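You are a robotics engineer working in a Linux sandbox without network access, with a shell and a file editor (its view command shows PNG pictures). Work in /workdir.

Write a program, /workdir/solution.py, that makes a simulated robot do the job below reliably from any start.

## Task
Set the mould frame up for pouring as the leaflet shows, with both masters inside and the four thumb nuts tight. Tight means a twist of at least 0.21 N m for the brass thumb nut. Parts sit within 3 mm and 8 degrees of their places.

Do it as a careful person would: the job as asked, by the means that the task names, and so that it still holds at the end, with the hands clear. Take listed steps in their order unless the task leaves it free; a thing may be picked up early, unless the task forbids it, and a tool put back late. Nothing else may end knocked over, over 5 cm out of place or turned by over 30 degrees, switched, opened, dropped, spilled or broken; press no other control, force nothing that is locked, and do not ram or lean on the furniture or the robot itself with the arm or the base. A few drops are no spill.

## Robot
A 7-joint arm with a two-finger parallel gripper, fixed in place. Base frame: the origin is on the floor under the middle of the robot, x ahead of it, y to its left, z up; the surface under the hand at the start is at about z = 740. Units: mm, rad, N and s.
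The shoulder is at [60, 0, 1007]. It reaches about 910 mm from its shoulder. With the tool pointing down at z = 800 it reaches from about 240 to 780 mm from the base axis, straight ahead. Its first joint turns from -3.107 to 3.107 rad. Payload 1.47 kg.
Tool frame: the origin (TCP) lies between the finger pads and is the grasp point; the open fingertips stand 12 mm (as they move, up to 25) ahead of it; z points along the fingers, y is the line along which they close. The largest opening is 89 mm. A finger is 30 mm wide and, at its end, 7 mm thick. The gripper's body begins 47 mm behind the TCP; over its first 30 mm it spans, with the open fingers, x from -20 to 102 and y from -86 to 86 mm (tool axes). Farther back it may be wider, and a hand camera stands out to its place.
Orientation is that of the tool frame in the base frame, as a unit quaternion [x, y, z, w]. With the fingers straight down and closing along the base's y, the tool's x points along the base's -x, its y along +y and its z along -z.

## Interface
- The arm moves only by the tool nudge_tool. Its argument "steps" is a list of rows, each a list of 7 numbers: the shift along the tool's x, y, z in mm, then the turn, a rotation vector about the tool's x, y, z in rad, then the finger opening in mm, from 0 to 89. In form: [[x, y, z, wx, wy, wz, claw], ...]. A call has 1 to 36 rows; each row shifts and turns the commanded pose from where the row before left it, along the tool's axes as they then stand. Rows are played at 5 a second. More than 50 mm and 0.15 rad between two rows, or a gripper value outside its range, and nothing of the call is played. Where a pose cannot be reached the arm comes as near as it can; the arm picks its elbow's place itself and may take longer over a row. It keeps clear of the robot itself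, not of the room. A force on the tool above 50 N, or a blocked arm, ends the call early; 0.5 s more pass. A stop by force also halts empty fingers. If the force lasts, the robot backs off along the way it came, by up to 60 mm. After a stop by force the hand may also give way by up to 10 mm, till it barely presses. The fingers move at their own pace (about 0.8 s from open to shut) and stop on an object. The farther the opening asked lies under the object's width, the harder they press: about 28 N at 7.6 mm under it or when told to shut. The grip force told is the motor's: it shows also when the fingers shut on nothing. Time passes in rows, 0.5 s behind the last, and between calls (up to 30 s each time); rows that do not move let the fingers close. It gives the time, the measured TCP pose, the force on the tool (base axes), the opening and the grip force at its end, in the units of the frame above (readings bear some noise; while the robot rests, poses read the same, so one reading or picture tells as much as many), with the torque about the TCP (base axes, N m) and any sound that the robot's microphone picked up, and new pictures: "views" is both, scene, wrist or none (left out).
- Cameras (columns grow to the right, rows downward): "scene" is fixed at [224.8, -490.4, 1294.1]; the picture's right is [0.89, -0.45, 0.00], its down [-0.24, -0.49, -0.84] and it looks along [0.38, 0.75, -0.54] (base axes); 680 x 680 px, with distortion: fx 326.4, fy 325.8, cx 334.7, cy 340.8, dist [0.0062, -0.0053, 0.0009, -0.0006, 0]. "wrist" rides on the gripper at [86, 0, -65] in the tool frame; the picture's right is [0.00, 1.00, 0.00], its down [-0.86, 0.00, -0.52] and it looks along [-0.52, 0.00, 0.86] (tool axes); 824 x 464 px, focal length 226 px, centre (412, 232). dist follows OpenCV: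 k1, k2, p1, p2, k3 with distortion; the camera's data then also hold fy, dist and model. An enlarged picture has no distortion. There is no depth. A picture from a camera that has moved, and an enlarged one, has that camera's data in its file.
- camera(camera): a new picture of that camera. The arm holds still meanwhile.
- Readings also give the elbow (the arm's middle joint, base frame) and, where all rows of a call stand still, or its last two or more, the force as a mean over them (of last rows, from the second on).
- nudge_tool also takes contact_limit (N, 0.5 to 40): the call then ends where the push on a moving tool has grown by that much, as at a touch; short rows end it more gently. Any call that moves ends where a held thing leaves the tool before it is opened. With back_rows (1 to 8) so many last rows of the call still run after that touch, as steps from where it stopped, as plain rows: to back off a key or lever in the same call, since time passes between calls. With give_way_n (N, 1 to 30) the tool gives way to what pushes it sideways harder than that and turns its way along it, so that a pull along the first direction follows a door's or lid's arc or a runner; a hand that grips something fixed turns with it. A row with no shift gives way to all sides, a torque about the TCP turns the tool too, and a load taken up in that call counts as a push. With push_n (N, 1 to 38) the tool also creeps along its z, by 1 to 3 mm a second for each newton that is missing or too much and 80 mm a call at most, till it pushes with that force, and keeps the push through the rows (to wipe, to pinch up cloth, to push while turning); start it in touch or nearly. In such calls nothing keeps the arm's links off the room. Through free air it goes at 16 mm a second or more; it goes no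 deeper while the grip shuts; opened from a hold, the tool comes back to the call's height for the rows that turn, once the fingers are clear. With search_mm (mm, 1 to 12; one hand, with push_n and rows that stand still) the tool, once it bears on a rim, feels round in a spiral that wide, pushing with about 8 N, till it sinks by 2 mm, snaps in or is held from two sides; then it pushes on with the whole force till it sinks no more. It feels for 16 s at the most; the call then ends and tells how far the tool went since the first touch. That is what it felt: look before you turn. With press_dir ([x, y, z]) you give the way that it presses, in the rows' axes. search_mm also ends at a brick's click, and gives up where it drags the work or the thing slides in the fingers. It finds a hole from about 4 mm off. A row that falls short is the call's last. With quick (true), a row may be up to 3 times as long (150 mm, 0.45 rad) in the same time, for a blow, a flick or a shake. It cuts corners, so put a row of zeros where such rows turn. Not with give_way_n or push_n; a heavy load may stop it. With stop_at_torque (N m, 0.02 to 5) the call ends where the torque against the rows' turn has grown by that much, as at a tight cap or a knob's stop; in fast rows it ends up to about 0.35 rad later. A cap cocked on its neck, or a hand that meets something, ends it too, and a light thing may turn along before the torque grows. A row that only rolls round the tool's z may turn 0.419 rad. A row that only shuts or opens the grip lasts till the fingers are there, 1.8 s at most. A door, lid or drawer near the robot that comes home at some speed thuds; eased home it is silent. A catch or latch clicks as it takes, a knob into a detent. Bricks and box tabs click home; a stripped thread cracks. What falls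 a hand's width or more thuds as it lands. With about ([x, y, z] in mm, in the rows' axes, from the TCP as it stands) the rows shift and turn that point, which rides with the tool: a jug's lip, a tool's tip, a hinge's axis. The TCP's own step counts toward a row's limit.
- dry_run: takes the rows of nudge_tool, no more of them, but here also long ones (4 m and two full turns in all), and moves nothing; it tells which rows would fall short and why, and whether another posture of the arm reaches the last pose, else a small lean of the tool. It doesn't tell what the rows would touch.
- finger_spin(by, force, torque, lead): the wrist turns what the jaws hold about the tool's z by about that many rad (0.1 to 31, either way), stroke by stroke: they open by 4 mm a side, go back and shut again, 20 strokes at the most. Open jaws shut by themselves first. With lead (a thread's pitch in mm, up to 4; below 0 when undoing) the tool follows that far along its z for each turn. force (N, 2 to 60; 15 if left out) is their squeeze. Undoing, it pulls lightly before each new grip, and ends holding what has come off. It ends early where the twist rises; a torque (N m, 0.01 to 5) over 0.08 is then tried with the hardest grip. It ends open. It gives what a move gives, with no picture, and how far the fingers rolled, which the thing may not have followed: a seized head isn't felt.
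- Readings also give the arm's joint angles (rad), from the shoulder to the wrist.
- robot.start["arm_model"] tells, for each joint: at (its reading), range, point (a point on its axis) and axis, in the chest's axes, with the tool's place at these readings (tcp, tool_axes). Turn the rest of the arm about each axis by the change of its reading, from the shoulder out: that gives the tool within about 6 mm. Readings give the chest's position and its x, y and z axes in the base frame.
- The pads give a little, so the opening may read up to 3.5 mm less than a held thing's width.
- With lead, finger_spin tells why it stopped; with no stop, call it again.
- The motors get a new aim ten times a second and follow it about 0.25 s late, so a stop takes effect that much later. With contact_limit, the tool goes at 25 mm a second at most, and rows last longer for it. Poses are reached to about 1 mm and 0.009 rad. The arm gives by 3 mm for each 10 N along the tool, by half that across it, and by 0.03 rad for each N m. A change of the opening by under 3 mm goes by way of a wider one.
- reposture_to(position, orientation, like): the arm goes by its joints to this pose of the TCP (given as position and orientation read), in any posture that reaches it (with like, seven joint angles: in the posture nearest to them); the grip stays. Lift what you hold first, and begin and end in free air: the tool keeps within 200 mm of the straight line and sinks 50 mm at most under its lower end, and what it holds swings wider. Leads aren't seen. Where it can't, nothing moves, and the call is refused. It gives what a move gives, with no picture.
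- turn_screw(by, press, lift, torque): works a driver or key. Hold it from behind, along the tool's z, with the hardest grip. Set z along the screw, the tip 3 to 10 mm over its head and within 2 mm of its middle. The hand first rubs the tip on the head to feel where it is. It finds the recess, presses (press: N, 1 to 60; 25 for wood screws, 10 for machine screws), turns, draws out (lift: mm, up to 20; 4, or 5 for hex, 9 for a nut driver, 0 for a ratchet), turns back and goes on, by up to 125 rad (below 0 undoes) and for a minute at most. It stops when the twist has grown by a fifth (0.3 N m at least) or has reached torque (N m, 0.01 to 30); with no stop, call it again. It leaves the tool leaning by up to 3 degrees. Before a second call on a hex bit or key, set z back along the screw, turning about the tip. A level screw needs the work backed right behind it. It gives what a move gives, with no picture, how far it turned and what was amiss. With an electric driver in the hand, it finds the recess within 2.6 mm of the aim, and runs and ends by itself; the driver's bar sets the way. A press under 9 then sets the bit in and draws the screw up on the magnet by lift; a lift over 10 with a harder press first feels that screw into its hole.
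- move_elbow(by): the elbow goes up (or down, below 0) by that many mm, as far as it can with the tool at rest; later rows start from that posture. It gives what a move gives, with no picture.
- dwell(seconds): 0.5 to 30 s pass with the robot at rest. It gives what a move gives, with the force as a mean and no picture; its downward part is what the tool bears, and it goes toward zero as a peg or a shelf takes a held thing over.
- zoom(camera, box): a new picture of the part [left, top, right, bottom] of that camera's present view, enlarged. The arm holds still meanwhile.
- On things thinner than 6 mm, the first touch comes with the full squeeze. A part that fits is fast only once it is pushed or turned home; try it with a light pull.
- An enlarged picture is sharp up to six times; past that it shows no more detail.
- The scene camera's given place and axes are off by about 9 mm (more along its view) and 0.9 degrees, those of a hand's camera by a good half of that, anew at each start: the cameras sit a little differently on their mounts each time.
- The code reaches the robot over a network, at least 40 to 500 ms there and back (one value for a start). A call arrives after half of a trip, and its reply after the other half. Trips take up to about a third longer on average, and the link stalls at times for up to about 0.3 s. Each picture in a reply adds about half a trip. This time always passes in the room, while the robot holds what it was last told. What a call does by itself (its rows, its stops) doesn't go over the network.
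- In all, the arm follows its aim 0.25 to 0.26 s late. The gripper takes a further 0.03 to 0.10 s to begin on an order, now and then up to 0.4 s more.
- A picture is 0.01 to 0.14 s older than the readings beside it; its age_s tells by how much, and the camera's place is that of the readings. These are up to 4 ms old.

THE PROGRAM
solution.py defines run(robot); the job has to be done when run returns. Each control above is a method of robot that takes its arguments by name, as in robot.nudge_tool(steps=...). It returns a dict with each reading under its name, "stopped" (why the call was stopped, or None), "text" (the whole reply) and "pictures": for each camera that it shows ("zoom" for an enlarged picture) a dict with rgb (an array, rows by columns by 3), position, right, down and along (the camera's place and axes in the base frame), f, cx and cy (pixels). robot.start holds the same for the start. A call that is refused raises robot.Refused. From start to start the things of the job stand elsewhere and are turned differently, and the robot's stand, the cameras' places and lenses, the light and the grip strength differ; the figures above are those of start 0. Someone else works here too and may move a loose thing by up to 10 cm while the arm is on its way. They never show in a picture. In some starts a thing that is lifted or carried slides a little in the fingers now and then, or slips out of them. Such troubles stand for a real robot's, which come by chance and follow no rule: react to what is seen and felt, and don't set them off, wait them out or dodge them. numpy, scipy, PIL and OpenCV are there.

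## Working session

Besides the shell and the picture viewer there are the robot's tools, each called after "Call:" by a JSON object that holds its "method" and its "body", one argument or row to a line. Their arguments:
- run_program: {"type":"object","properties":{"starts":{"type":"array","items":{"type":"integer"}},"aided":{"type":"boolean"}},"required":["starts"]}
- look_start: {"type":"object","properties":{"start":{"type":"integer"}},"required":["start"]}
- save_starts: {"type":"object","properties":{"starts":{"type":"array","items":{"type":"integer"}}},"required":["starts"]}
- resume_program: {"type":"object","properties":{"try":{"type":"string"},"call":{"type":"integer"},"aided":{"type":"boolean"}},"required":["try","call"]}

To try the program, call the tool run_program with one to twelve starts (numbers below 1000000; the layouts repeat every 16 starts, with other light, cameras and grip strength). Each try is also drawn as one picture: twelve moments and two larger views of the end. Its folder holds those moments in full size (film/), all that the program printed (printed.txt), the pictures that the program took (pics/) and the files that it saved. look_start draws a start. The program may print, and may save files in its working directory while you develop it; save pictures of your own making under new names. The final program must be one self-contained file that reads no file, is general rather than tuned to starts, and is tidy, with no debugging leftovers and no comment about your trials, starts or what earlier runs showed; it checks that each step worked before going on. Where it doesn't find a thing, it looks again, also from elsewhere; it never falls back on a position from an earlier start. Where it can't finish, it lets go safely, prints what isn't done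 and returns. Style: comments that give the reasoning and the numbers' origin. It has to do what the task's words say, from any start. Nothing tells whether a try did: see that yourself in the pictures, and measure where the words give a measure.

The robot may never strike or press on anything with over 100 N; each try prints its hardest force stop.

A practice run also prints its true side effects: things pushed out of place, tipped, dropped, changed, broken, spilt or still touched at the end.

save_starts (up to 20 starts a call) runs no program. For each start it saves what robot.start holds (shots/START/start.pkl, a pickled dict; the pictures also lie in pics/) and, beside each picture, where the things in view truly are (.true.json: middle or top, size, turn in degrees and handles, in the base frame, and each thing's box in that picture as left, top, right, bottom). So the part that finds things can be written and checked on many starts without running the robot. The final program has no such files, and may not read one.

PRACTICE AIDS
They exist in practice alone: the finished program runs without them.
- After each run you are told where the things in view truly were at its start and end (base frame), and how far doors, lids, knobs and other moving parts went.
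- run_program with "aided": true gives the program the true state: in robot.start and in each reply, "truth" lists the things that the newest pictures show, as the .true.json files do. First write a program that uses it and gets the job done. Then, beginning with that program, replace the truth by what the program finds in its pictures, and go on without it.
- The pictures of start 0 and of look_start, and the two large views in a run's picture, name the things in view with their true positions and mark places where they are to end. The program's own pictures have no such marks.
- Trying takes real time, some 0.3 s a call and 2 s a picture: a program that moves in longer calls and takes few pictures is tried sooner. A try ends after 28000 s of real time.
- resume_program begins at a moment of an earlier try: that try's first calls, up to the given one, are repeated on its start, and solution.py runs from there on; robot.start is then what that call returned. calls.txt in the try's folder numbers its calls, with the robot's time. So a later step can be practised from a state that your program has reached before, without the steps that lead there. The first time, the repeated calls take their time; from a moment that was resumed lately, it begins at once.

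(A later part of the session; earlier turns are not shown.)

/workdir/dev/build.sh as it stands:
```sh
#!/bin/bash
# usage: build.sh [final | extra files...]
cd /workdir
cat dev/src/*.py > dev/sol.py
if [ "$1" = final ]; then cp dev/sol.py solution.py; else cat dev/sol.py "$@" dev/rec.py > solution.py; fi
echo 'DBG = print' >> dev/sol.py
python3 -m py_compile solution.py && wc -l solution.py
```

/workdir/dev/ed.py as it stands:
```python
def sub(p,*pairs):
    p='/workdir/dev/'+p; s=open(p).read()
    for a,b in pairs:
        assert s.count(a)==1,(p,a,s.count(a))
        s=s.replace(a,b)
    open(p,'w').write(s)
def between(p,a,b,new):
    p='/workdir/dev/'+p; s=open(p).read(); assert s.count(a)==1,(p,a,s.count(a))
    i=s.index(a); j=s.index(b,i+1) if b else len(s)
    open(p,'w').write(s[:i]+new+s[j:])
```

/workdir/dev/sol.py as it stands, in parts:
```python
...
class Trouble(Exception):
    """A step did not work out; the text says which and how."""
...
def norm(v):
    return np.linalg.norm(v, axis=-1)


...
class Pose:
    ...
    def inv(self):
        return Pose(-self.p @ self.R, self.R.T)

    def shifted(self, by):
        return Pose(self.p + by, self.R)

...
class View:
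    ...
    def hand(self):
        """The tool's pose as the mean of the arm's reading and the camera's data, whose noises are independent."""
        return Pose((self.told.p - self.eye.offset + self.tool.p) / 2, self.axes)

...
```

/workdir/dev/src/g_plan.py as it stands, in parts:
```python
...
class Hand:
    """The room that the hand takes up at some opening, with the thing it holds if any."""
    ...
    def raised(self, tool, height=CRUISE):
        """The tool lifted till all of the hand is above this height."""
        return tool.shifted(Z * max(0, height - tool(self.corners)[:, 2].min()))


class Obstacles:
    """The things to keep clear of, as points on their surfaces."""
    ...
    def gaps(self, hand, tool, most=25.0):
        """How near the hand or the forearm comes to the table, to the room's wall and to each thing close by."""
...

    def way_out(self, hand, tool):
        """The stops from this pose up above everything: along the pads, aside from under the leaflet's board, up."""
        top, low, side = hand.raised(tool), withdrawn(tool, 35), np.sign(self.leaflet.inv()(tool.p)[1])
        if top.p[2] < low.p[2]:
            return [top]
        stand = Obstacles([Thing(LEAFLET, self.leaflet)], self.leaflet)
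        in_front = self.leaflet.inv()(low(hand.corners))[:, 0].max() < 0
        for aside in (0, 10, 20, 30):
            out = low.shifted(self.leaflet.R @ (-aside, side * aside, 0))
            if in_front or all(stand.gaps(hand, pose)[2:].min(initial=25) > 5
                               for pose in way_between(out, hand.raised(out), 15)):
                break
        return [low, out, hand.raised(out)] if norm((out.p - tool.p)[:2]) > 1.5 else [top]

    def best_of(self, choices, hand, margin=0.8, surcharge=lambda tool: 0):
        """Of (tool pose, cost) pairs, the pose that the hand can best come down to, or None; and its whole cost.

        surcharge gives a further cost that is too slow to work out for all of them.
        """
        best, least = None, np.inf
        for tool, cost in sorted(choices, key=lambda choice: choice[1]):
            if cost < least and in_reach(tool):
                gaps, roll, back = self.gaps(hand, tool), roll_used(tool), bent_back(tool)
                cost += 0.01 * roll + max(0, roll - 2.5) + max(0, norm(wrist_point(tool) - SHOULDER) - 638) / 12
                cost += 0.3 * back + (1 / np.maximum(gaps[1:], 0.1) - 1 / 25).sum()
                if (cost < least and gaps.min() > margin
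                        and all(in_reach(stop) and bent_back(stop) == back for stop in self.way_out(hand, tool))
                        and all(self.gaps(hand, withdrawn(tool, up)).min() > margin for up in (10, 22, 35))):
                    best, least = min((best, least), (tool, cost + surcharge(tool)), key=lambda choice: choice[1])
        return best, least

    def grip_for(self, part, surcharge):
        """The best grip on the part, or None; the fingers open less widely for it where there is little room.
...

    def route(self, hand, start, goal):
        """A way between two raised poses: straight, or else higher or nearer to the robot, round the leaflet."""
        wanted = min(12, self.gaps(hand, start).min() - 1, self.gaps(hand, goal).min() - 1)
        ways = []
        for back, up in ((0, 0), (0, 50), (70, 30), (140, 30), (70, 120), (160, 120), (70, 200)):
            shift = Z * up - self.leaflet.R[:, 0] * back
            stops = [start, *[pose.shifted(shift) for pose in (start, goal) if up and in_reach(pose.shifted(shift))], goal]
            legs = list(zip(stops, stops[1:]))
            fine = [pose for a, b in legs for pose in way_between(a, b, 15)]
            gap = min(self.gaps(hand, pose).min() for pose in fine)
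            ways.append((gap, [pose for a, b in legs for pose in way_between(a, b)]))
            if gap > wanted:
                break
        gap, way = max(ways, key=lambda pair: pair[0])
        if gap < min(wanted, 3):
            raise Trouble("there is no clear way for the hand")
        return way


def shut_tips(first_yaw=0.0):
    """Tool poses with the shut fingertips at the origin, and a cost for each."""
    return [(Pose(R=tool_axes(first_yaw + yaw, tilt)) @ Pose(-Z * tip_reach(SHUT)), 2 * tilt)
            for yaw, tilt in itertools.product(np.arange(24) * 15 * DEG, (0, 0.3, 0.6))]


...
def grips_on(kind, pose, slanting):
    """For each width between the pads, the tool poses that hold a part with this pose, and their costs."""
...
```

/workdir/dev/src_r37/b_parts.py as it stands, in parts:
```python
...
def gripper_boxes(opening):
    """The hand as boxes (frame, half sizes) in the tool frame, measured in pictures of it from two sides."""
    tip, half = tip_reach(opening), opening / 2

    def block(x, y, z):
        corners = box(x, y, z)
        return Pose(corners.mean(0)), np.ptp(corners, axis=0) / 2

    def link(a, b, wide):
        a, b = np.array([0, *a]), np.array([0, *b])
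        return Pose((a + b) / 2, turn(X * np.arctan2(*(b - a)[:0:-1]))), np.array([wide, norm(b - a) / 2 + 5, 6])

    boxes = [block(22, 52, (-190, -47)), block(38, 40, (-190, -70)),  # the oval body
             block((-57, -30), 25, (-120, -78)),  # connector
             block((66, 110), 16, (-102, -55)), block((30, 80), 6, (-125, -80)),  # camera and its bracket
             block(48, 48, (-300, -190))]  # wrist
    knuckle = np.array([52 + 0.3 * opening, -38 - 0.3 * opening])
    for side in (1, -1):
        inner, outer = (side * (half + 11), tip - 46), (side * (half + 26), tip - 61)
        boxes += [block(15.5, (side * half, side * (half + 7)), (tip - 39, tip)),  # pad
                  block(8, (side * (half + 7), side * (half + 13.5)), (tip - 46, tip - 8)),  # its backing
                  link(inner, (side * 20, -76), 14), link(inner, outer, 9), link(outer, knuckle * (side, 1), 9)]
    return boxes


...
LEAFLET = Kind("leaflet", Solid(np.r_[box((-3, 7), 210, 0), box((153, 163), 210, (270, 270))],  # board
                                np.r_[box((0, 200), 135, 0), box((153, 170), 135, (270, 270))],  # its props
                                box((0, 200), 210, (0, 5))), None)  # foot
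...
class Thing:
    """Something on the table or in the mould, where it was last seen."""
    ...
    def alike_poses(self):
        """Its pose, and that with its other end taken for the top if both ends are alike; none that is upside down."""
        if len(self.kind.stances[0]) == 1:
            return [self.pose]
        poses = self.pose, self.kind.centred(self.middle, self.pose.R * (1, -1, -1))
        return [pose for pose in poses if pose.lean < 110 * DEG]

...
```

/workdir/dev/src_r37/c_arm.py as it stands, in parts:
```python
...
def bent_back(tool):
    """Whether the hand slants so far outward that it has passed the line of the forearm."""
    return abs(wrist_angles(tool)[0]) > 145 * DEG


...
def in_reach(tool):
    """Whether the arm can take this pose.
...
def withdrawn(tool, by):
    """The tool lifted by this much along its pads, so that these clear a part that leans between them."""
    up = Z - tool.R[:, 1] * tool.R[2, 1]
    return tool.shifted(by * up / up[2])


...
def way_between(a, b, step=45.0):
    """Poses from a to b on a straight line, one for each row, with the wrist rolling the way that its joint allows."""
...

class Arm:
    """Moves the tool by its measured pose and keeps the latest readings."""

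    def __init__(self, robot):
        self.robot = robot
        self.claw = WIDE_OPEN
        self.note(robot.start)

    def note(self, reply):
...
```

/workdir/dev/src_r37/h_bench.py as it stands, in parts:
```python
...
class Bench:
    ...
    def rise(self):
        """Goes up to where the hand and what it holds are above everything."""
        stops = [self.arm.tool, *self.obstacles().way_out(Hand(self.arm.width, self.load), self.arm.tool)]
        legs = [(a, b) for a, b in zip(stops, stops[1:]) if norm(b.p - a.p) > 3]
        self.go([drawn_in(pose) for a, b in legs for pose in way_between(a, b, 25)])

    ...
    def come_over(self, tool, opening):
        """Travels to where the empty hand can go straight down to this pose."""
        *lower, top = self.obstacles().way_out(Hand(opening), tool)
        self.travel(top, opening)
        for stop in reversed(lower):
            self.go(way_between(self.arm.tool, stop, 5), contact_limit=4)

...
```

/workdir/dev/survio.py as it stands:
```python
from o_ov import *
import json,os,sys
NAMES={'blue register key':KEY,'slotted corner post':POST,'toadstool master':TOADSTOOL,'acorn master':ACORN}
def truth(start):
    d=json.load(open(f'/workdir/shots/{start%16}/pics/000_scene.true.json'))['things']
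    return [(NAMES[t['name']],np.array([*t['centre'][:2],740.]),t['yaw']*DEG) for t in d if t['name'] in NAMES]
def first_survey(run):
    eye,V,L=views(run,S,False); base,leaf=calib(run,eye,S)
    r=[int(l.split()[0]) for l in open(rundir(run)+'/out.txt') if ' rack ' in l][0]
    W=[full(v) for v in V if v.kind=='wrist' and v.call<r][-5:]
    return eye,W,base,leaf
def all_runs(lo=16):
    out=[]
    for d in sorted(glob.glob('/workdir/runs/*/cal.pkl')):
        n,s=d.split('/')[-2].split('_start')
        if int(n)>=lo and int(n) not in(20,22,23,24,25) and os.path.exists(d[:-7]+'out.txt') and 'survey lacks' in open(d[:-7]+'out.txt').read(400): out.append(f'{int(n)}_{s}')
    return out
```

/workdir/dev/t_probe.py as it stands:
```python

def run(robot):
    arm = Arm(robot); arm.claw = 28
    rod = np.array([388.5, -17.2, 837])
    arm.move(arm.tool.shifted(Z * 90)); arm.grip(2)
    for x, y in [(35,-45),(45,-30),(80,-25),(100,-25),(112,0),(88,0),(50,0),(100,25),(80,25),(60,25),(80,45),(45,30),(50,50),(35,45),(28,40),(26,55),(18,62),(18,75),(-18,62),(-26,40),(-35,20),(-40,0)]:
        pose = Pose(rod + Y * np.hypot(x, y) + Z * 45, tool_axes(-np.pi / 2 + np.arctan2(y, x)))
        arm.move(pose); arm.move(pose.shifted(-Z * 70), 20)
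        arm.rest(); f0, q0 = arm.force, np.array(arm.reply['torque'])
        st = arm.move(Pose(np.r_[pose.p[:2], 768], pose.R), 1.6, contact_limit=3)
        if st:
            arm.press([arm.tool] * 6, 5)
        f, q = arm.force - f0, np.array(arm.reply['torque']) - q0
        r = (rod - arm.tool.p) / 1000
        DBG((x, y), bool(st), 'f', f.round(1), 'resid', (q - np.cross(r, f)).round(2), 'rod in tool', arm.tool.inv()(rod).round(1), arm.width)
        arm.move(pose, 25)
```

Call:
{"method": "resume_program", "body": {
  "try": "037_start45",
  "call": 150
}}

```text
start 45: the program ran to its end; ended at 437 s after 123 calls; force stops 0; side effects: none; picture: runs/039_start45/film.png
truly, at the start (base frame, mm): mould frame base middle [438.0, -82.0, 788.0], turned -90.0 degrees; toadstool master middle [343.0, 155.0, 762.0], turned 66.0 degrees; acorn master middle [334.0, 72.0, 762.0], turned -161.0 degrees; blue register key middle [326.0, -72.0, 751.0], turned 168.0 degrees; blue register key middle [298.0, -6.0, 751.0], turned 18.0 degrees; blue register key middle [333.0, -111.0, 751.0], turned -73.0 degrees; blue register key middle [660.0, -381.0, 751.0], turned -48.0 degrees; slotted corner post middle [385.0, 265.0, 770.0], turned -86.0 degrees; slotted corner post middle [335.0, 24.0, 770.0], turned -179.0 degrees; slotted corner post middle [339.0, 209.0, 770.0], turned 108.0 degrees; slotted corner post middle [336.0, -161.0, 770.0], turned 169.0 degrees; short acrylic wall middle [400.0, -318.0, 778.0], turned -75.0 degrees; short acrylic wall middle [436.0, -308.0, 778.0], turned -75.0 degrees; long acrylic wall middle [471.0, -299.0, 778.0], turned -75.0 degrees; long acrylic wall middle [507.0, -290.0, 778.0], turned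 -75.0 degrees; teal top plate middle [458.0, 149.0, 758.0], turned -90.0 degrees
truly, at the end (base frame, mm): mould frame base middle [438.0, -82.0, 788.0], turned -90.0 degrees; toadstool master middle [343.0, 155.0, 762.0], turned 66.0 degrees; acorn master middle [334.0, 72.0, 762.0], turned -161.0 degrees; blue register key middle [338.0, -15.0, 751.0], turned 171.0 degrees; blue register key middle [409.0, -42.0, 768.0], turned -21.0 degrees; blue register key middle [333.0, -111.0, 751.0], turned -73.0 degrees; blue register key middle [660.0, -381.0, 751.0], turned -48.0 degrees; slotted corner post middle [385.0, 265.0, 770.0], turned -86.0 degrees; slotted corner post middle [335.0, 24.0, 770.0], turned -179.0 degrees; slotted corner post middle [339.0, 209.0, 770.0], turned 108.0 degrees; slotted corner post middle [336.0, -161.0, 770.0], turned 169.0 degrees; short acrylic wall middle [400.0, -318.0, 778.0], turned -75.0 degrees; short acrylic wall middle [436.0, -308.0, 778.0], turned -75.0 degrees; long acrylic wall middle [471.0, -299.0, 778.0], turned -75.0 degrees; long acrylic wall middle [507.0, -290.0, 778.0], turned -75.0 degrees; teal top plate middle [459.0, 149.0, 758.0], turned -89.0 degrees
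0 troubles
```

```bash
cd /workdir; cat runs/039*/out.txt
```

```text
   8 (35, -45) False f [ 0.7 -0.6 -0.4] resid [-0.07 -0.08  0.01] rod in tool [ 34.7 -44.1 -69.3] 2.9
  13 (45, -30) False f [0.7 0.5 0.2] resid [ 0.06 -0.08 -0.1 ] rod in tool [ 43.8 -30.1 -69.5] 2.9
  19 (80, -25) True f [-1.  -0.1  4.3] resid [0.39 0.04 0.11] rod in tool [ 79.1 -24.2 -50.8] 2.6
  25 (100, -25) True f [-0.4 -0.2  5.1] resid [0.49 0.05 0.04] rod in tool [ 99.4 -24.7 -51.3] 2.4
  31 (112, 0) True f [-0.9 -0.7  4.2] resid [ 0.4  -0.01  0.07] rod in tool [112.6   1.6 -50.7] 2.4
  37 (88, 0) True f [-0.9 -0.4  4.8] resid [0.39 0.08 0.  ] rod in tool [ 88.4   0.6 -51.5] 2.5
  42 (50, 0) False f [ 0.9 -1.2  0.7] resid [-0.05 -0.1  -0.06] rod in tool [ 49.4   0.5 -70.7] 2.8
  48 (100, 25) True f [-0.6  0.8  4.8] resid [0.55 0.02 0.12] rod in tool [ 99.6  26.2 -51.1] 2.6
  54 (80, 25) True f [-0.5 -0.6  2.2] resid [0.17 0.06 0.02] rod in tool [ 79.3  24.3 -53.6] 2.9
  59 (60, 25) False f [ 0.2 -0.2  0.3] resid [ 0.   -0.04  0.01] rod in tool [ 61.   24.1 -69.9] 2.9
  65 (80, 45) True f [-0.7 -0.1  4.2] resid [0.37 0.   0.08] rod in tool [ 79.1  46.  -50.3] 2.7
  70 (45, 30) False f [ 0.4 -1.1 -0.5] resid [-0.11 -0.02 -0.04] rod in tool [ 46.1  30.1 -69.7] 2.7
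  75 (50, 50) False f [ 0.3  0.8 -0.3] resid [-0.01 -0.04 -0.01] rod in tool [ 48.7  50.2 -70.1] 2.7
  80 (35, 45) False f [0.8 0.1 0.5] resid [ 0.06 -0.03 -0.05] rod in tool [ 34.6  45.2 -69.1] 2.7
  86 (28, 40) True f [-1.9 -0.2  4.9] resid [-0.05 -0.06  0.04] rod in tool [ 28.5  40.4 -46.6] 2.7
  91 (26, 55) False f [-0.4  0.1 -0.5] resid [-0.07 -0.02 -0.03] rod in tool [ 26.1  55.1 -71.7] 2.7
  96 (18, 62) False f [-0.2  0.8  0. ] resid [ 0.05 -0.02 -0.02] rod in tool [ 17.8  61.8 -68.9] 2.7
 102 (18, 75) True f [-1.  -0.7  4.3] resid [0.36 0.04 0.03] rod in tool [ 16.7  73.8 -60. ] 2.5
 107 (-18, 62) False f [ 1.3 -1.7  0.1] resid [-0.1  -0.08 -0.1 ] rod in tool [-18.1  61.2 -70.1] 2.8
 112 (-26, 40) False f [-0.3 -0.1 -0.1] resid [-0.05  0.06  0.02] rod in tool [-25.8  39.1 -69.6] 2.8
 117 (-35, 20) False f [ 0.4 -0.4  0. ] resid [ 0.01  0.01 -0.  ] rod in tool [-34.7  20.5 -67.7] 2.8
 122 (-40, 0) False f [0.2 0.4 0.1] resid [ 0.02 -0.01  0.02] rod in tool [-39.7   0.4 -69.7] 2.8
```

```bash
cd /workdir/dev; sed -i 's/for x, y in \[.*\]:/for x, y in [(88,0),(100,0),(112,0),(88,-22),(88,22),(88,-32),(88,32),(72,0)]:/; s/rod + Y \* np.hypot/rod - X * np.hypot/; s/tool_axes(-np.pi \/ 2 + np.arctan2/tool_axes(np.arctan2/' t_probe.py; cd ..; dev/build.sh dev/t_probe.py
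```

```text
2342 solution.py
```

Call:
{"method": "resume_program", "body": {
  "try": "037_start45",
  "call": 150
}}

```text
start 45: the program ran to its end; ended at 288 s after 45 calls; force stops 0; side effects: none; picture: runs/040_start45/film.png
truly, at the start (base frame, mm): mould frame base middle [438.0, -82.0, 788.0], turned -90.0 degrees; toadstool master middle [343.0, 155.0, 762.0], turned 66.0 degrees; acorn master middle [334.0, 72.0, 762.0], turned -161.0 degrees; blue register key middle [326.0, -72.0, 751.0], turned 168.0 degrees; blue register key middle [298.0, -6.0, 751.0], turned 18.0 degrees; blue register key middle [333.0, -111.0, 751.0], turned -73.0 degrees; blue register key middle [660.0, -381.0, 751.0], turned -48.0 degrees; slotted corner post middle [385.0, 265.0, 770.0], turned -86.0 degrees; slotted corner post middle [335.0, 24.0, 770.0], turned -179.0 degrees; slotted corner post middle [339.0, 209.0, 770.0], turned 108.0 degrees; slotted corner post middle [336.0, -161.0, 770.0], turned 169.0 degrees; short acrylic wall middle [400.0, -318.0, 778.0], turned -75.0 degrees; short acrylic wall middle [436.0, -308.0, 778.0], turned -75.0 degrees; long acrylic wall middle [471.0, -299.0, 778.0], turned -75.0 degrees; long acrylic wall middle [507.0, -290.0, 778.0], turned -75.0 degrees; teal top plate middle [458.0, 149.0, 758.0], turned -90.0 degrees
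truly, at the end (base frame, mm): mould frame base middle [438.0, -82.0, 788.0], turned -90.0 degrees; toadstool master middle [343.0, 155.0, 762.0], turned 66.0 degrees; acorn master middle [334.0, 72.0, 762.0], turned -161.0 degrees; blue register key middle [338.0, -15.0, 751.0], turned 171.0 degrees; blue register key middle [409.0, -42.0, 768.0], turned -21.0 degrees; blue register key middle [333.0, -111.0, 751.0], turned -73.0 degrees; blue register key middle [660.0, -381.0, 751.0], turned -48.0 degrees; slotted corner post middle [385.0, 265.0, 770.0], turned -86.0 degrees; slotted corner post middle [335.0, 24.0, 770.0], turned -179.0 degrees; slotted corner post middle [339.0, 209.0, 770.0], turned 108.0 degrees; slotted corner post middle [336.0, -161.0, 770.0], turned 169.0 degrees; short acrylic wall middle [400.0, -318.0, 778.0], turned -75.0 degrees; short acrylic wall middle [436.0, -308.0, 778.0], turned -75.0 degrees; long acrylic wall middle [471.0, -299.0, 778.0], turned -75.0 degrees; long acrylic wall middle [507.0, -290.0, 778.0], turned -75.0 degrees; teal top plate middle [458.0, 149.0, 758.0], turned -90.0 degrees
0 troubles
```

```bash
cd /workdir; cat runs/040*/out.txt; cat dev/src/f_find.py
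```

```text
   8 (88, 0) False f [-1.3 -0.  -0.2] resid [0.01 0.09 0.02] rod in tool [ 87.9  -0.4 -67.3] 3.1
  14 (100, 0) True f [-2.3 -0.2  3. ] resid [-0.02  0.16  0.07] rod in tool [101.1  -0.3 -70.1] 3.1
  19 (112, 0) False f [-0.2 -0.6 -0. ] resid [-0.08 -0.04  0.09] rod in tool [112.    0.6 -70.7] 3.1
  24 (88, -22) False f [-1.4  0.1 -1.1] resid [-0.03 -0.07 -0.04] rod in tool [ 89.2 -23.2 -70. ] 3.1
  29 (88, 22) False f [-0.8 -0.5  0.7] resid [-0.04  0.13  0.04] rod in tool [ 87.9  22.2 -69.5] 3.1
  34 (88, -32) False f [ 0.7 -0.2 -0.8] resid [-0.   -0.09  0.  ] rod in tool [ 88.5 -29.5 -71.3] 3.1
  39 (88, 32) False f [-0.2 -0.2 -0.1] resid [-0.01 -0.02 -0.  ] rod in tool [ 87.5  32.3 -71.2] 3.1
  44 (72, 0) False f [-0.5 -0.6  1. ] resid [-0.03  0.1   0.08] rod in tool [ 72.5  -0.  -69.7] 3.1
# ---------------------------------------------------------------------------------------------------------------------
# Finding the base, and calibrating the camera on it
# ---------------------------------------------------------------------------------------------------------------------

def on_floor(points):
    x, y = abs(points[..., 0]), abs(points[..., 1])
    inside = (x < 53.4) & (y < 46.9) | (x < 61.9) & (y < 38.4)
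    for hole_x, hole_y, radius in FLOOR_HOLES:
        inside &= norm(points[..., :2] - (hole_x, hole_y)) > radius
    return inside


def spot_base(view, near, within, depth_error=0.0):
    """Finds the base by its olive floor, which is greener than the bare metal and the mat round it."""
    image, shown = top_view(view, near + Z * FLOOR_TOP, within + 80, 2.5)
    red, blue = chroma(image)
    green = -red - blue
    green -= np.median(green[shown]) if shown.any() else 0
    # The top plate and the walls are far greener than the floor, and would drown it.
    green = np.where(shown & (green < 0.3) & (red > -0.2), np.maximum(green, -0.05), 0)
    green += np.random.default_rng(0).normal(0, 0.02, green.shape)  # so that blank patches match nothing
    _, shift, yaw = best_match(green, 2.5, on_floor, 75, np.arange(0, 180, 5) * DEG)
    tilt = depth_error / 1000
    fits = [Fit(FLOOR, [view], upright(near + shift, yaw + flip), (2, 2, depth_error, tilt, tilt, 0.03),
                shifts=np.column_stack([X, Y, unit(view.camera.p - near - shift)])) for flip in (0, np.pi)]
    return max(fits, key=lambda fit: fit.quality)


def calibrate(eye, fits):
    """The camera's mount and the base's pose that agree best with the floor's edges in all these views.

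    Each view's pose may be off by its own noise, about 0.1 mm and 0.6 mrad. The mount is told to be off by a few mm
    and half a degree, more along the view; the table is told to be at about z = 740.
    """
    base, traces = fits[-1].pose, [fit.traces[0] for fit in fits]
    spread = np.r_[5, 5, 15, 0.01, 0.01, 0.01, 50, 50, 2, 0.5, np.tile([0.1] * 3 + [0.0006] * 3, len(traces))]

    def unpack(values):
        v = values * spread
        mount = NOMINAL_MOUNT @ Pose(v[:3], turn(v[3:6]))
        place = upright(np.r_[base.p[:2], TABLE] + v[6:9], base.yaw + v[9])
        return mount, place, [Pose(e[:3], turn(e[3:])) for e in v[10:].reshape(-1, 6)]

    def misses(values, i):
        mount, place, noise = unpack(values)
        return traces[i].misses(place, traces[i].view.hand @ noise[i] @ mount)

    trusts = [0.5 * t.weight / (1 + t.misses(fit.pose, fit.camera) ** 2) for t, fit in zip(traces, fits)]
    values, steps = np.zeros(len(spread)), 1e-3 * np.eye(len(spread))
    for _ in range(4):
        matrix, vector = np.eye(len(values)), values.copy()
        for i, trust in enumerate(trusts):
            own = np.r_[0:10, 10 + 6 * i:16 + 6 * i]
            miss = misses(values, i)
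            slope = np.array([misses(values + steps[k], i) - miss for k in own]) * 1e3
            matrix[np.ix_(own, own)] += slope * trust @ slope.T
            vector[own] += slope * trust @ miss
        values -= np.linalg.solve(matrix, vector)
    eye.mount, place, _ = unpack(values)
    return place, np.sqrt(np.mean(values[10:] ** 2))


def crossings(view_a, pixels_a, view_b, pixels_b):
    """Where the rays through matched pixels of two views meet, for the pairs that do meet at a good angle."""
    a, b, between = view_a.rays(pixels_a), view_b.rays(pixels_b), view_b.camera.p - view_a.camera.p
    across = np.cross(a, b)
    sine = np.maximum(norm(across), 1e-6)
    depth = (np.cross(between, b) * across).sum(1) / sine ** 2
    return (view_a.camera.p + a * depth[:, None])[(abs(across @ between) < 1.5 * sine) & (sine > 0.15) & (depth > 0)]


def spot_leaflet(views):
    """The leaflet's stand (origin mid-foot, x toward its back), from the sloping plane that its print lies in."""
    sift = cv2.SIFT_create(contrastThreshold=0.02)
    marks = [(view, *sift.detectAndCompute(cv2.cvtColor(view.rgb, cv2.COLOR_RGB2GRAY), view.open_part))
             for view in views]
    points = [np.zeros((0, 3))]
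    for (a, spots_a, looks_a), (b, spots_b, looks_b) in itertools.combinations(marks, 2):
        if min(len(spots_a), len(spots_b)) > 2:
            pairs = [best for best, second in cv2.BFMatcher().knnMatch(looks_a, looks_b, k=2)
                     if best.distance < 0.75 * second.distance]
            if pairs:
                points.append(crossings(a, [spots_a[m.queryIdx].pt for m in pairs],
                                        b, [spots_b[m.trainIdx].pt for m in pairs]))
    points = np.concatenate(points)
    points = points[(points[:, 2] > TABLE + 30) & (points[:, 2] < TABLE + 280)]
    if len(points) < 40:
        return None
    # For the right heading all printed points lead down the slope to one foot line.
    yaws = np.arange(-180, 180, 0.5) * DEG
    feet = np.array([level(yaw) for yaw in yaws]) @ points.T - (points[:, 2] - TABLE) / np.tan(LEAFLET_SLOPE)
    counts = np.array([np.histogram(row, 500, (0, 1500))[0] for row in feet])
    row, column = np.unravel_index((counts[:, 1:] + counts[:, :-1]).argmax(), (len(yaws), 499))
    printed = abs(feet[row] - 3 * (column + 1)) < 4
    if printed.sum() < 40:
        return None
    side = np.percentile(points[printed] @ level(yaws[row] + np.pi / 2), (1, 99)).mean()
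    guess = upright(Z * TABLE, yaws[row]) @ Pose((np.median(feet[row, printed]), side, 0))
    return Fit(LEAFLET_BOARD, views, guess @ BOARD, (1, 30, 0, 0, 0, 0.005), guess.R).pose @ BOARD.inv()


def paper_colour(views, leaflet):
    """The colour of the leaflet's white paper, which takes up most of its area."""
    points = (leaflet @ BOARD)([(x, y, 0) for x in range(20, 200, 9) for y in range(-190, 190, 9)])
    colours = [view.colours(view.project(points[None]))[0, view.shows(points)] for view in views]
    return np.percentile(np.concatenate(colours), 60, axis=0)


def cover(view, things, above=0):
    """For each pixel, how high the highest of these things is that shows in it, or 0.

    Of the leaflet only the part above the given height counts.
    """
    heights, back = np.zeros(view.rgb.shape[:2], np.float32), view.camera.inv()
    pieces = [thing.pose(piece) for thing in things
              for piece in ([LEAFLET.skin[LEAFLET.skin[:, 2] >= above]] if thing.kind is LEAFLET
                            else thing.kind.solid.pieces)]
    for piece in sorted(pieces, key=lambda corners: corners[:, 2].max()):
        pixels = view.project(piece[back(piece)[:, 2] > 10])
        if len(pixels):
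            cv2.fillConvexPoly(heights, cv2.convexHull(pixels.astype(np.int32)), piece[:, 2].max())
    return heights


def likely_spots(kind, heights, views, leaflet, known=(), above=0, step=3.0):
    """Spots over which, at these heights, the views agree on a patch of the thing's colour and size; best first.

    Known things are left out, and so is the leaflet above some height, as it shows pictures of all the parts.
    """
    depths, sides = np.arange(-340, 200, step), np.arange(-560, 560, step)
    grid = leaflet.pose(depths[:, None, None] * X + sides[None, :, None] * Y)
    sums = np.zeros((len(heights), *grid.shape[:2], 2))
    for view in views:
        free = view.open_part * (cover(view, [leaflet, *known], above) == 0)
        layers = np.dstack([kind.mark_likeness(view.rgb * view.eye.gains) * free, free]).astype(np.float32)
        for total, height in zip(sums, heights):
            total += cv2.remap(layers, view.project(grid + Z * height).astype(np.float32), None, cv2.INTER_LINEAR)
    share = (sums[..., 0] / np.maximum(sums[..., 1], min(len(views), 1.5))).min(0)
    size = kind.solid.size[0] / 2 / step
    patch = cv2.GaussianBlur(share, (0, 0), 0.4 * size) - cv2.GaussianBlur(share, (0, 0), 1.8 * size)
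    peaks = (patch > 0.12) & (patch == cv2.dilate(patch, np.ones((2 * int(size) + 1,) * 2)))
    return grid[peaks][np.argsort(-patch[peaks])]


def fit_standing(kind, views, spot, spread, hiders=()):
    """The best fit of the thing standing near this spot, turned any way. A shadow may have pulled the spot aside."""
    yaws, twist = (np.arange(0, kind.period, 0.27), 0.08) if kind.period else ([0.0], 0)
    fits = [Fit(kind, views, upright(spot, yaw), (spread, spread, 0, 0, 0, twist), hiders=hiders) for yaw in yaws]
    best = max(fits, key=lambda fit: fit.quality)
    if 0.25 < best.quality < 0.7:
        fits += [Fit(kind, views, upright(best.pose.p, yaw), (2 * spread, 2 * spread, 0, 0, 0, twist), hiders=hiders)
                 for yaw in yaws]
    return max(fits, key=lambda fit: fit.quality)


def likely_poses(kind, views, spot, half, things, most=6):
    """Poses within half of the spot, any way up, in which the part shows its colour to all the views.

    A few hundred random poses each climb to their best fit in a grid that holds how well the views agree.
    """
    step = np.clip(kind.width / 12, 1.5, 2.5)
    corner = np.r_[spot[:2] - half, TABLE - step]
    counts = (np.array([2 * half, 2 * half, 150]) / step).astype(int)
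    grid = corner + np.indices(counts).reshape(3, -1, counts[2]).transpose(1, 2, 0) * step
    agreed, alike = 0, (kind.likeness, WOOD) if kind in (ACORN, TOADSTOOL, FUNNEL) else (kind.likeness,)
    twins = [thing for thing in things if thing.kind.likeness in alike]
    things = [Thing(LEAFLET_BOARD, thing.pose @ BOARD) if thing.kind is LEAFLET else thing for thing in things]
    for view in views:
        like, free = kind.likeness(cv2.GaussianBlur(view.rgb, (0, 0), 1) * view.eye.gains), cover(view, twins) == 0
        layers = np.dstack([like * np.where(free, 1, 0.5), cover(view, things), view.open_part * free]).astype(np.float32)
        like, top, free = cv2.split(cv2.remap(layers, view.project(grid).astype(np.float32), None, cv2.INTER_NEAREST))
        agreed += np.where((free > 0) & (top < grid[..., 2] + 2), like, 0.35 + 0.25 * like) / len(views)
    agreed = np.pad(agreed.reshape(counts)[1:-1, 1:-1, 1:-1], 1)
    generator = np.random.default_rng(0)
    skin = generator.permutation(kind.skin)[:150] - kind.solid.middle

    # A thin sheet fits into the coloured space in many ways, but in only one does the colour end all round its edge.
    fringe = skin[:60] / (abs(skin[:60]) / (kind.solid.size / 2 + 6))[:, ::2].max(1, keepdims=True) * (1, 0, 1)

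    def shares(points, middles, turns, lowest):
        cells = (middles[:, None] + points @ turns.as_matrix().transpose(0, 2, 1) - corner) / step
        return agreed[tuple(np.clip((cells + 0.5).astype(int), lowest, counts - 1 - lowest).T)]

    def score(middles, turns):
        inside = (shares(skin, middles, turns, 0) ** 3).mean(0)
        return inside * (1.3 - shares(fringe, middles, turns, 1).mean(0)) if kind in WALLS else inside

    odds = agreed.ravel() ** 9
    middles = grid.reshape(-1, 3)[generator.choice(odds.size, 8000, p=odds / odds.sum())]
    turns = Rotation.from_quat(generator.normal(size=(8000, 4)))
    best = np.argsort(-score(middles, turns))[:200]
    for size in np.geomspace(0.3, 0.015, 30):
        parents, jitter = np.repeat(best, 12), generator.normal(0, size, (2, 2400, 3))
        jitter[:, ::12] = 0
        middles = middles[parents] + jitter[0] * norm(skin).mean() * 0.7
        turns = Rotation.from_rotvec(jitter[1]) * turns[parents]
        scores = score(middles, turns)
        best = np.arange(0, 2400, 12) + scores.reshape(-1, 12).argmax(1)
    poses = []
    for i in best[np.argsort(-scores[best])]:
        pose = kind.centred(middles[i], turns[i].as_matrix())
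        apart = [abs(kind.solid.distances((other.inv() @ pose)(skin + kind.solid.middle))).max() for other in poses]
        if len(poses) < most and scores[i] > 0.15 and min(apart, default=np.inf) > 0.2 * norm(skin).mean():
            poses.append(pose)
            DBG('     likely', pose(kind.solid.middle).round(), round(pose.lean / DEG), round(scores[i], 2))
    return poses


def gap_under(points, things):
    return min([points[:, 2].min() - TABLE] + [thing.distances(points).min() for thing in things])


def landed(kind, pose, things):
    """The pose let down onto what lies under it. A rod, which is under 3 mm deep anywhere, may pass through it."""
    skin = pose(kind.skin[::3])
    fall = next(fall for fall in itertools.count(-8) if gap_under(skin - Z * fall, things) < -3)
    return pose.shifted(Z * (3.5 - fall))


def fit_fallen(kind, views, spot, half, things, last=None):
    """The best fit of a part that has dropped near this spot, however it has come to rest; None if there is none.

    last is the pose in which it was last known.
    """
    hiders = [(thing.kind.solid, thing.pose) for thing in things]
    twins = [thing for thing in things if thing.kind.likeness is kind.likeness]
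    tilt = (3 if kind.period else 5) / norm(kind.solid.size)

    def refined(pose, size):
        return Fit(kind, views, pose, size * np.r_[1, 1, 1, tilt, tilt, tilt * bool(kind.period)], pose.R, hiders=hiders)

    def in_stances(pose):
        return [kind.centred(pose(kind.solid.middle), toppled(pose.R, stance)) for stance in kind.stances]

    def merit(fit):
        """A part has to rest on something, can't be sunk into anything, and can't be one that is known already."""
        skin = fit.pose(kind.skin)
        known = any(np.mean(twin.distances(skin) < 1.5) > 0.3 for twin in twins)
        rests = np.interp(gap_under(skin, things), (-14, -5, 3, 8), (0, 1, 1, 0))
        return fit.quality * ramp(fit.seen, 0.1, 0.4) * rests * (not known)

    poses = likely_poses(kind, views, spot, half, things)
    seeds = poses[:2] + ([last] if last and norm((last.p - spot)[:2]) < half else [])
    if poses and not kind.period:  # the colour alone doesn't tell which way a stubby, round part points
        poses += [kind.centred(poses[0](kind.solid.middle), turn(Z * 2.4 * k) @ turn(X * np.arccos(up)))
                  for k, up in enumerate(np.linspace(-1, 1, 32))]
    poses += [landed(kind, pose, things) for seed in seeds for pose in in_stances(seed)]
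    if not poses:
        return None
    for size, keep in ((1.5, 6), (1, 3), (0.5, 1)):
        fits = sorted((refined(pose, size) for pose in poses), key=merit)[-keep:]
        poses = [fit.pose for fit in fits]
        DBG('     fits', *[(f.pose(kind.solid.middle).round(), round(f.pose.lean / DEG), round(merit(f), 2)) for f in fits[::-1][:3]])
    # One that is within a few degrees of a stance most likely has exactly that.
    fits += [Fit(kind, views, pose, (0.5, 0.5, 0.5, 0, 0, tilt / 2), hiders=hiders) for pose in in_stances(poses[0])
             if pose.R[2] @ poses[0].R[2] > np.cos(6 * DEG)]
    best = fits[-1] if merit(fits[-1]) > merit(fits[0]) - 0.03 else fits[0]
    DBG('   examined', kind.name, spot.round(), best.pose(kind.solid.middle).round(1), round(best.pose.lean / DEG), round(merit(best), 2), round(best.quality, 2), round(best.seen, 2))
    if kind is NUT and abs(best.pose.R[2, 2]) > 0.9:  # from above, only its height tells on which side its hub is
        best.pose = min(best.pose, best.pose @ Pose(Z * 17.7, turn(X * np.pi)),
                        key=lambda pose: abs(gap_under(pose(kind.solid.corners), things) - 0.5))
    return best if merit(best) > kind.sure else None


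def nearest_views(views, point, leaflet, most=4):
    """The views that show this point from nearest by."""
    back = leaflet.inv()
    showing = [view for view in views if view.shows(point[None], 10)[0]
               and not LEAFLET.solid.hides(back(view.camera.p), back(point[None]))[0]]
    return sorted(showing, key=lambda view: norm(view.camera.p - point))[:most]


def on_plate(points):
    x, y = abs(points[..., 0]), abs(points[..., 1])
    return (x < 78) & (y < 63) & ~((x > 12) & (x < 52) & (y < 37))


def spot_plate(views, near, hiders=()):
    """The top plate, lying near this spot on its cradle or on the table."""
    fits = []
    for height in (CRADLE.height, 0):
        image, shown = top_view(views[0], near + Z * (height + PLATE.height), 190, 2.5)
        _, shift, yaw = best_match(PLATE.likeness(image) * shown, 2.5, on_plate, 105, np.arange(0, 180, 4) * DEG)
        fits.append(Fit(PLATE, views, upright(near + Z * height + shift, yaw), (2, 2, 0, 0, 0, 0.03), hiders=hiders))
    return max(fits, key=lambda fit: fit.quality)


def on_rack(points):
    x, y = points[..., 0], points[..., 1]
    return (abs(x) < 44.5) & (abs(y) < 70.5) & (abs(y[..., None] - RACK_SLOTS).min(-1) > 3)


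def spot_rack(view, near, within):
    """The rack and the walls that stand in it, from straight above, where the walls don't hide each other."""
    image, shown = top_view(view, near + Z * RACK.height, within + 90, 1.5)
    score, shift, yaw = best_match(WOOD(image) * shown, 1.5, on_rack, 90, np.arange(0, 180, 2) * DEG)
    DBG('rack', round(score, 2), shift.round(), yaw / DEG)
    if score < 0.45:
        return []
    things = [Thing(RACK, upright(near + shift, yaw))]
    for slot in RACK_SLOTS:
        pose = things[0].pose @ Pose((0, slot, RACK_FLOOR))
        for kind in (LONG_WALL, SHORT_WALL):
            # Seen from above, the top corners of a wall stand out over the mat, clear of the rack.
            ends = pose([(side * (kind.radius - inset), 0, 57) for side in (-1, 1) for inset in (3, 5, 7)])
            if acrylic(view.colours(view.project(ends[None]))).mean() > 0.4:
                things.append(Thing(kind, pose))
                break
    return things
```

```bash
cd /workdir/dev; cat t_drop.py ed.py; cat o_plan.py o_chain.py
```

```text
# ---- test harness: lets parts fall on purpose, to practise the recovery ----
_ODDS = {'blue key': .05, 'acorn master': .1, 'toadstool master': .1, 'corner post': .12, 'short wall': .55, 'long wall': .55, 'top plate': .7, 'thumb nut': .8, 'funnel': .8}
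_D = dict(rng=None, calls=None, arm=None)
_pick0, _play0, _fill0 = Fitter.pick, Arm.play, Fitter.fill
def _pick1(s, part):
    if _D['rng'] is None: _D['rng'] = np.random.default_rng(int(abs(s.bench.eye.mount.p.sum()) * 1000))
    _D['calls'] = None
    fresh = not part.stray
    _pick0(s, part)
    if fresh and _D['rng'].random() < _ODDS[part.kind.name]:
        _D['calls'], _D['w'] = _D['rng'].choice(3, p=[.3, .35, .35]), s
def _play1(s, way, **o):
    if _D['calls'] is not None and len(way) >= 2 and _D['w'].bench.load and 'push_n' not in o:
        _D['calls'] -= 1
        if _D['calls'] < 0:
            _D['calls'] = None
            k = int(_D['rng'].integers(0, len(way))); load = _D['w'].bench.load
            way = (way + [way[-1]] * 3)[:k + 3]; rows = []
            for i, (a, b) in enumerate(zip([s.tool] + way, way)):
                st = a.inv() @ b
                rows.append([round(float(v), 5) for v in (*st.p, *turn_vector(st.R), load.width + 4 if i >= k else s.claw)])
            s.call('nudge_tool', steps=rows[:36]); s.grip(s.claw)
            DBG('DROPPED', load.kind.name, 'from', way[k](load.middle).round(), 'in mould frame', _D['w'].bench.base.pose.inv()(way[k](load.middle)).round())
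            s.reply = dict(s.reply, stopped='harness: the held thing left the tool')
            return s.reply['stopped']
    return _play0(s, way, **o)
def _fill1(s, seat):
    if seat.kind is NUT and sum(t.kind is NUT and t.done for t in s.seats) >= 2: return
    try: _fill0(s, seat, 3)
    except Trouble as t:
        DBG('GAVE UP', seat.kind.name, t); _D['lost'] = _D.get('lost', 0) + 1
        if _D['lost'] > 1 or seat.kind in (POST, PLATE): raise
        if s.bench.holds(): s.arm.grip(60); s.bench.load = None
        if seat.kind in s.bench.lacking():
            seat.kind.count -= 1
Fitter.pick, Arm.play, Fitter.fill = _pick1, _play1, _fill1
def sub(p,*pairs):
    p='/workdir/dev/'+p; s=open(p).read()
    for a,b in pairs:
        assert s.count(a)==1,(p,a,s.count(a))
        s=s.replace(a,b)
    open(p,'w').write(s)
def between(p,a,b,new):
    p='/workdir/dev/'+p; s=open(p).read(); assert s.count(a)==1,(p,a,s.count(a))
    i=s.index(a); j=s.index(b,i+1) if b else len(s)
    open(p,'w').write(s[:i]+new+s[j:])
from survio import *
from o_map import bench_of
import time
for run in sys.argv[1:]:
    b=bench_of(rundir(run).split('/')[-1]+'/cal.pkl'); out=[]; t0=time.time()
    for seat in leaflet_steps():
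        c=[t for t in b.loose if t.kind is seat.kind]
        if not c: out.append('none '+seat.kind.name); continue
        part=min(c,key=lambda t:norm(t.middle-SHOULDER))
        ob=b.obstacles(part)
        g=b.grip_for(part)
        if g:
            tool,op=g.tool,g.opening; gap=ob.gaps(Hand(op),tool)[1:].min()
            if tool.lean<3.1 or gap<4: out.append(f"{part.kind.name[-4:]} t{180-tool.lean/DEG:.0f} h{wrap(tool.yaw-b.leaflet.pose.yaw)/DEG:.0f} gap{gap:.1f} w{norm(wrist_point(tool)-SHOULDER):.0f} op{op:.0f} n{len(ob.way_out(Hand(op),tool))} B{bent_back(tool):d};")
        else: out.append('NO GRIP '+part.kind.name)
        b.loose.remove(part)
        kind=seat.kind; hold=straight_grips(kind)[0][0].inv()
        tools = [b.base.pose @ seat.pose @ upright(Z * 3, yaw) @ hold.inv() for yaw in kind.turns()]
        if kind is NUT: tools = [tool for tool in tools if 0.5 < roll_and_swing(tool)[0] < 1.4]
        if b.obstacles().best_of([(tool, 0) for tool in tools], Hand(kind.width + 6))[0] is None: out.append('NO PLACE '+kind.name)
        b.fitted.append(Thing(kind,b.base.pose@seat.pose))
    print(run,*out,round(time.time()-t0),flush=True)
"""o_chain.py seed n run...: random fallen poses; plans the regrips till the part is held straight"""
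from survio import *
from o_map import bench_of
import time
S.DBG=lambda *a:None
def chain(b,part):
    out=[]; kind=part.kind
    for k in range(7):
        t=time.time(); g=b.grip_for(part); t1=time.time()
        if not g: return out+['NO GRIP']
        b.loose.remove(part); part.pose,part.width=squared(g.tool.inv()@g.pose,kind),g.width; b.load=part; b.last=g.pose
        out.append(f"[l{g.pose.lean/DEG:.0f} t{180-g.tool.lean/DEG:.0f}{'B'*int(bent_back(g.tool))} w{g.width:.0f}+{g.opening-g.width:.0f} {t1-t:.0f}s")
        if np.pi-part.pose.lean<(1.1 if kind is FUNNEL else 0.1): return out+['OK']
        try: pose,stand=b.rest_for_load()
        except Trouble as e: return out+['NO REST']
        tool=pose@part.pose.inv(); drop=Hand(part.width).raised(tool,TABLE).p[2]-tool.p[2]
        out.append(f"-> l{pose.lean/DEG:.0f} t{180-tool.lean/DEG:.0f}{'B'*int(bent_back(tool))}{'R'*bool(stand)} d{drop:.0f} {time.time()-t1:.0f}s]")
        part=Thing(kind,pose,True); b.loose.append(part); b.load=None
    return out+['LOOP']
if __name__=='__main__':
  rng=np.random.default_rng(int(sys.argv[1]))
  only=os.environ.get('K')
  for run in sys.argv[3:]:
    for rep in range(int(sys.argv[2])):
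        b=bench_of(rundir(run).split('/')[-1]+'/cal.pkl'); b.stood=b.stood[:-2]; seats=leaflet_steps()
        i=rng.choice([i for i,s in enumerate(seats) if not only or any(o in s.kind.name for o in only.split(','))])
        for seat in seats[:i+1]:
            part=min([t for t in b.loose if t.kind is seat.kind],key=lambda t:norm(t.middle-SHOULDER)); b.loose.remove(part)
            if seat is not seats[i]: b.fitted.append(Thing(seat.kind,b.base.pose@seat.pose))
        kind=part.kind
        rank=rng.choice(range(1,len(kind.stances)),p=[[1],[.75,.25] if kind not in WALLS else [0,1]][len(kind.stances)-2]) if kind is not PLATE else 0
        R=toppled(Rot.random(random_state=rng.integers(1e9)).as_matrix(),kind.stances[rank])
        for k in range(300):
            spot=part.pose.p+rng.random()*(b.base.pose.p-part.pose.p)+rng.normal(0,40+k,3); spot[2]=TABLE
            pose=kind.resting(spot,R)
            gap=min([t.distances(pose(kind.skin[::3])).min() for t in b.things() if norm((t.middle-spot)[:2])<t.kind.radius+kind.radius+50]+[50])
            if gap>1: break
        part=Thing(kind,pose,True); b.loose.append(part)
        print(run,kind.name[:6],f'r{norm((spot-SHOULDER)[:2]):.0f} gap{gap:.0f}',*chain(b,part),flush=True)
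```

```bash
cd /workdir/dev; export OMP_NUM_THREADS=1; python3 - <<'E'
from ed import *
sub('src/b_parts.py',("block(22, 52, (-190, -47))","block((-22, 31), 52, (-190, -47))"),
 ("measured in pictures of it from two sides.","measured in pictures of it and by touch."))
between('src/g_plan.py','    def way_out(','    def best_of','''    def way_out(self, hand, tool):
        """The stops from this pose up above everything: along the pads, aside from under the leaflet's board, up.

        Also gives how near that way comes to the board.
        """
        top, low, side = hand.raised(tool), withdrawn(tool, 35), np.sign(self.leaflet.inv()(tool.p)[1])
        low, stand, ways = min(low, top, key=lambda pose: pose.p[2]), Obstacles([Thing(LEAFLET, self.leaflet)], self.leaflet), []
        for aside in (0, 10, 20, 30):
            out = low.shifted(self.leaflet.R @ (-aside, side * aside, 0))
            way = way_between(low, out, 15) + way_between(out, hand.raised(out), 15)
            gap = min([stand.gaps(hand, pose)[2:].min(initial=25) for pose in way
                       if self.leaflet.inv()(pose(hand.corners))[:, 0].max() > 0], default=25)
            ways.append(([low, out, hand.raised(out)] if norm((out.p - tool.p)[:2]) > 1.5 else [top], gap))
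            if gap > 6:
                break
        return max(ways, key=lambda way: way[1])

''')
sub('src/g_plan.py',('''                if (cost < least and gaps.min() > margin
                        and all(in_reach(stop) and bent_back(stop) == back for stop in self.way_out(hand, tool))
                        and all(self.gaps(hand, withdrawn(tool, up)).min() > margin for up in (10, 22, 35))):
                    best, least = min((best, least), (tool, cost + surcharge(tool)), key=lambda choice: choice[1])
''','''                if (cost < least and gaps.min() > margin
                        and all(self.gaps(hand, withdrawn(tool, up)).min() > margin for up in (10, 22, 35))):
                    stops, gap = self.way_out(hand, tool)
                    if gap > 3 and all(in_reach(stop) and bent_back(stop) == back for stop in stops):
                        cost += 2 / gap - 2 / 25 + norm((stops[-1].p - tool.p)[:2]) / 50 + surcharge(tool)
                        best, least = min((best, least), (tool, cost), key=lambda choice: choice[1])
'''),
('''        best, least = None, np.inf
        for slanting, pose in itertools.product((False, True), part.alike_poses()):
            for width, choices in grips_on(part.kind, pose, slanting).items() if least > slanting else ():
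                for spare, extra in ((14, 0), (7, 1), (4, 2.5)):
                    tool, cost = self.best_of([(tool, cost + extra) for tool, cost in choices if cost + extra < least],
                                              Hand(width + spare), 0.8, lambda tool: surcharge(tool, pose))
''','''        def on_closing(tool):
            return surcharge(tool, pose) if self.gaps(Hand(width), tool)[2:].all() else np.inf  # it would nip another

        best, least = None, np.inf
        for slanting, pose in itertools.product((False, True), part.alike_poses()):
            for width, choices in grips_on(part.kind, pose, slanting).items() if least > slanting else ():
                for spare, extra in ((14, 0), (7, 1), (4, 2.5)):
                    tool, cost = self.best_of([(tool, cost + extra) for tool, cost in choices if cost + extra < least],
                                              Hand(width + spare), 0.8, on_closing)
'''))
between('src/g_plan.py','    def route(','def shut_tips','''    def route(self, hand, start, goal):
        """A way between two raised poses: straight, or else higher or nearer to the robot, round the leaflet.

        It is to keep 12 mm clear; from an end that has less room than that, it has to lead steadily into the open.
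        """
        ends, ways = [(end.p, self.gaps(hand, end).min()) for end in (start, goal)], []
        for back, up in ((0, 0), (0, 50), (70, 30), (140, 30), (70, 120), (160, 120), (70, 200)):
            detour = [end.shifted(Z * up - self.leaflet.R[:, 0] * back) for end in (start, goal) if up]
            stops = [start, *filter(in_reach, detour), goal]
            share = min(self.gaps(hand, pose).min() / min(12, *[0.8 * gap + norm(pose.p - p) / 15 + 0.1 for p, gap in ends])
                        for pose in way_through(stops, 15))
            ways.append((share, way_through(stops)))
            if share > 1:
                break
        share, way = max(ways, key=lambda pair: pair[0])
        if share < 0.3:
            raise Trouble("there is no clear way for the hand")
        return way


''')
sub('src/g_plan.py',("way = way_between(low, out, 15) + way_between(out, hand.raised(out), 15)\n            gap = min([stand.gaps(hand, pose)[2:].min(initial=25) for pose in way\n","stops = [low, out, hand.raised(out)]\n            gap = min([stand.gaps(hand, pose)[2:].min(initial=25) for pose in way_through(stops, 15)\n"),
 ("ways.append(([low, out, hand.raised(out)] if","ways.append((stops if"))
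sub('src/c_arm.py',('''class Arm:''','''def way_through(stops, step=45.0):
    return [pose for a, b in zip(stops, stops[1:]) for pose in way_between(a, b, step)]


class Arm:'''))
sub('src/h_bench.py',("self.load), self.arm.tool)]","self.load), self.arm.tool)[0]]"),("way_out(Hand(opening), tool)\n","way_out(Hand(opening), tool)[0]\n"))
sub('o_plan.py',("len(ob.way_out(Hand(op),tool))} ","len(ob.way_out(Hand(op),tool)[0])} lg{ob.way_out(Hand(op),tool)[1]:.0f} "),("if tool.lean<3.1 or gap<4:","if tool.lean<3.1 or gap<4 or ob.way_out(Hand(op),tool)[1]<15:"))
E
./build.sh; ls ../runs | tr '\n' ' ' | tail -c 900; (timeout 550 python3 o_plan.py 37_40 37_41 37_42 37_43 37_44 37_45 37_46 37_47 > /tmp/p1 &  timeout 550 python3 o_plan.py 28_32 33_1 33_2 28_35 33_4 26_21 26_22 33_7 >/tmp/p2; wait); cat /tmp/p1 /tmp/p2
```

```text
2339 solution.py
_start4 012_start4 013_start4 014_start4 015_start4 016_start0 016_start1 016_start2 017_start3 017_start5 017_start6 017_start7 018_start10 018_start11 018_start8 018_start9 019_start12 019_start13 019_start14 019_start15 020_start12 021_start11 021_start12 021_start15 021_start9 022_start11 023_start12 024_start12 025_start12 026_start16 026_start17 026_start18 026_start19 026_start20 026_start21 026_start22 026_start23 026_start26 027_start14 028_start30 028_start32 028_start34 028_start35 028_start39 029_start1 029_start12 029_start14 029_start2 029_start4 029_start9 030_start9 031_start9 032_start1 032_start12 032_start14 032_start2 032_start4 032_start9 033_start1 033_start12 033_start2 033_start4 033_start7 033_start9 034_start1 035_start1 036_start7 037_start40 037_start41 037_start42 037_start43 037_start44 037_start45 037_start46 037_start47 038_start45 039_start45 040_start45 37_40  key t0 h-105 gap3.6 w591 op28 n1 lg12 B0;  nut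 t12 h27 gap19.9 w626 op42 n1 lg25 B0;  nut t12 h-27 gap25.0 w610 op42 n1 lg25 B0; 2
37_41  nut t0 h-44 gap14.1 w635 op42 n1 lg12 B0; 1
37_42  key t12 h-96 gap13.7 w633 op28 n1 lg15 B0; 4
37_43  nut t0 h-45 gap13.4 w633 op42 n1 lg11 B0; 1
37_44  nut t12 h-120 gap4.9 w634 op42 n1 lg16 B0; nnel t12 h147 gap7.0 w638 op54 n1 lg15 B0; 4
37_45  key t0 h-90 gap7.2 w635 op28 n1 lg7 B0;  nut t12 h-60 gap15.7 w620 op42 n1 lg25 B0; nnel t0 h130 gap5.7 w559 op54 n1 lg14 B0; 2
37_46  key t68 h10 gap4.3 w642 op28 n3 lg3 B0;  nut t45 h-20 gap25.0 w635 op42 n1 lg25 B0; nnel t36 h52 gap23.8 w634 op54 n1 lg25 B0; 10
37_47  key t0 h-84 gap3.7 w546 op28 n1 lg9 B0;  key t12 h-93 gap10.1 w605 op28 n1 lg10 B0; nnel t0 h130 gap7.1 w639 op54 n3 lg12 B0; 5
28_32  key t12 h-39 gap25.0 w605 op28 n1 lg25 B0; 2
33_1 1
33_2  nut t20 h-180 gap6.5 w595 op42 n1 lg10 B0; nnel t0 h140 gap7.8 w548 op54 n1 lg13 B0; 3
28_35  nut t12 h-153 gap3.6 w618 op42 n1 lg10 B0; nnel t12 h141 gap13.1 w634 op54 n1 lg17 B0; 6
33_4 nnel t0 h90 gap6.7 w557 op54 n1 lg7 B0; 1
26_21 post t45 h-14 gap19.7 w632 op36 n1 lg25 B0; 1
26_22 nnel t0 h90 gap7.3 w565 op54 n1 lg7 B0; 1
33_7 post t28 h57 gap25.0 w629 op36 n1 lg25 B0;  nut t12 h-128 gap4.4 w628 op42 n3 lg7 B0; 3
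```

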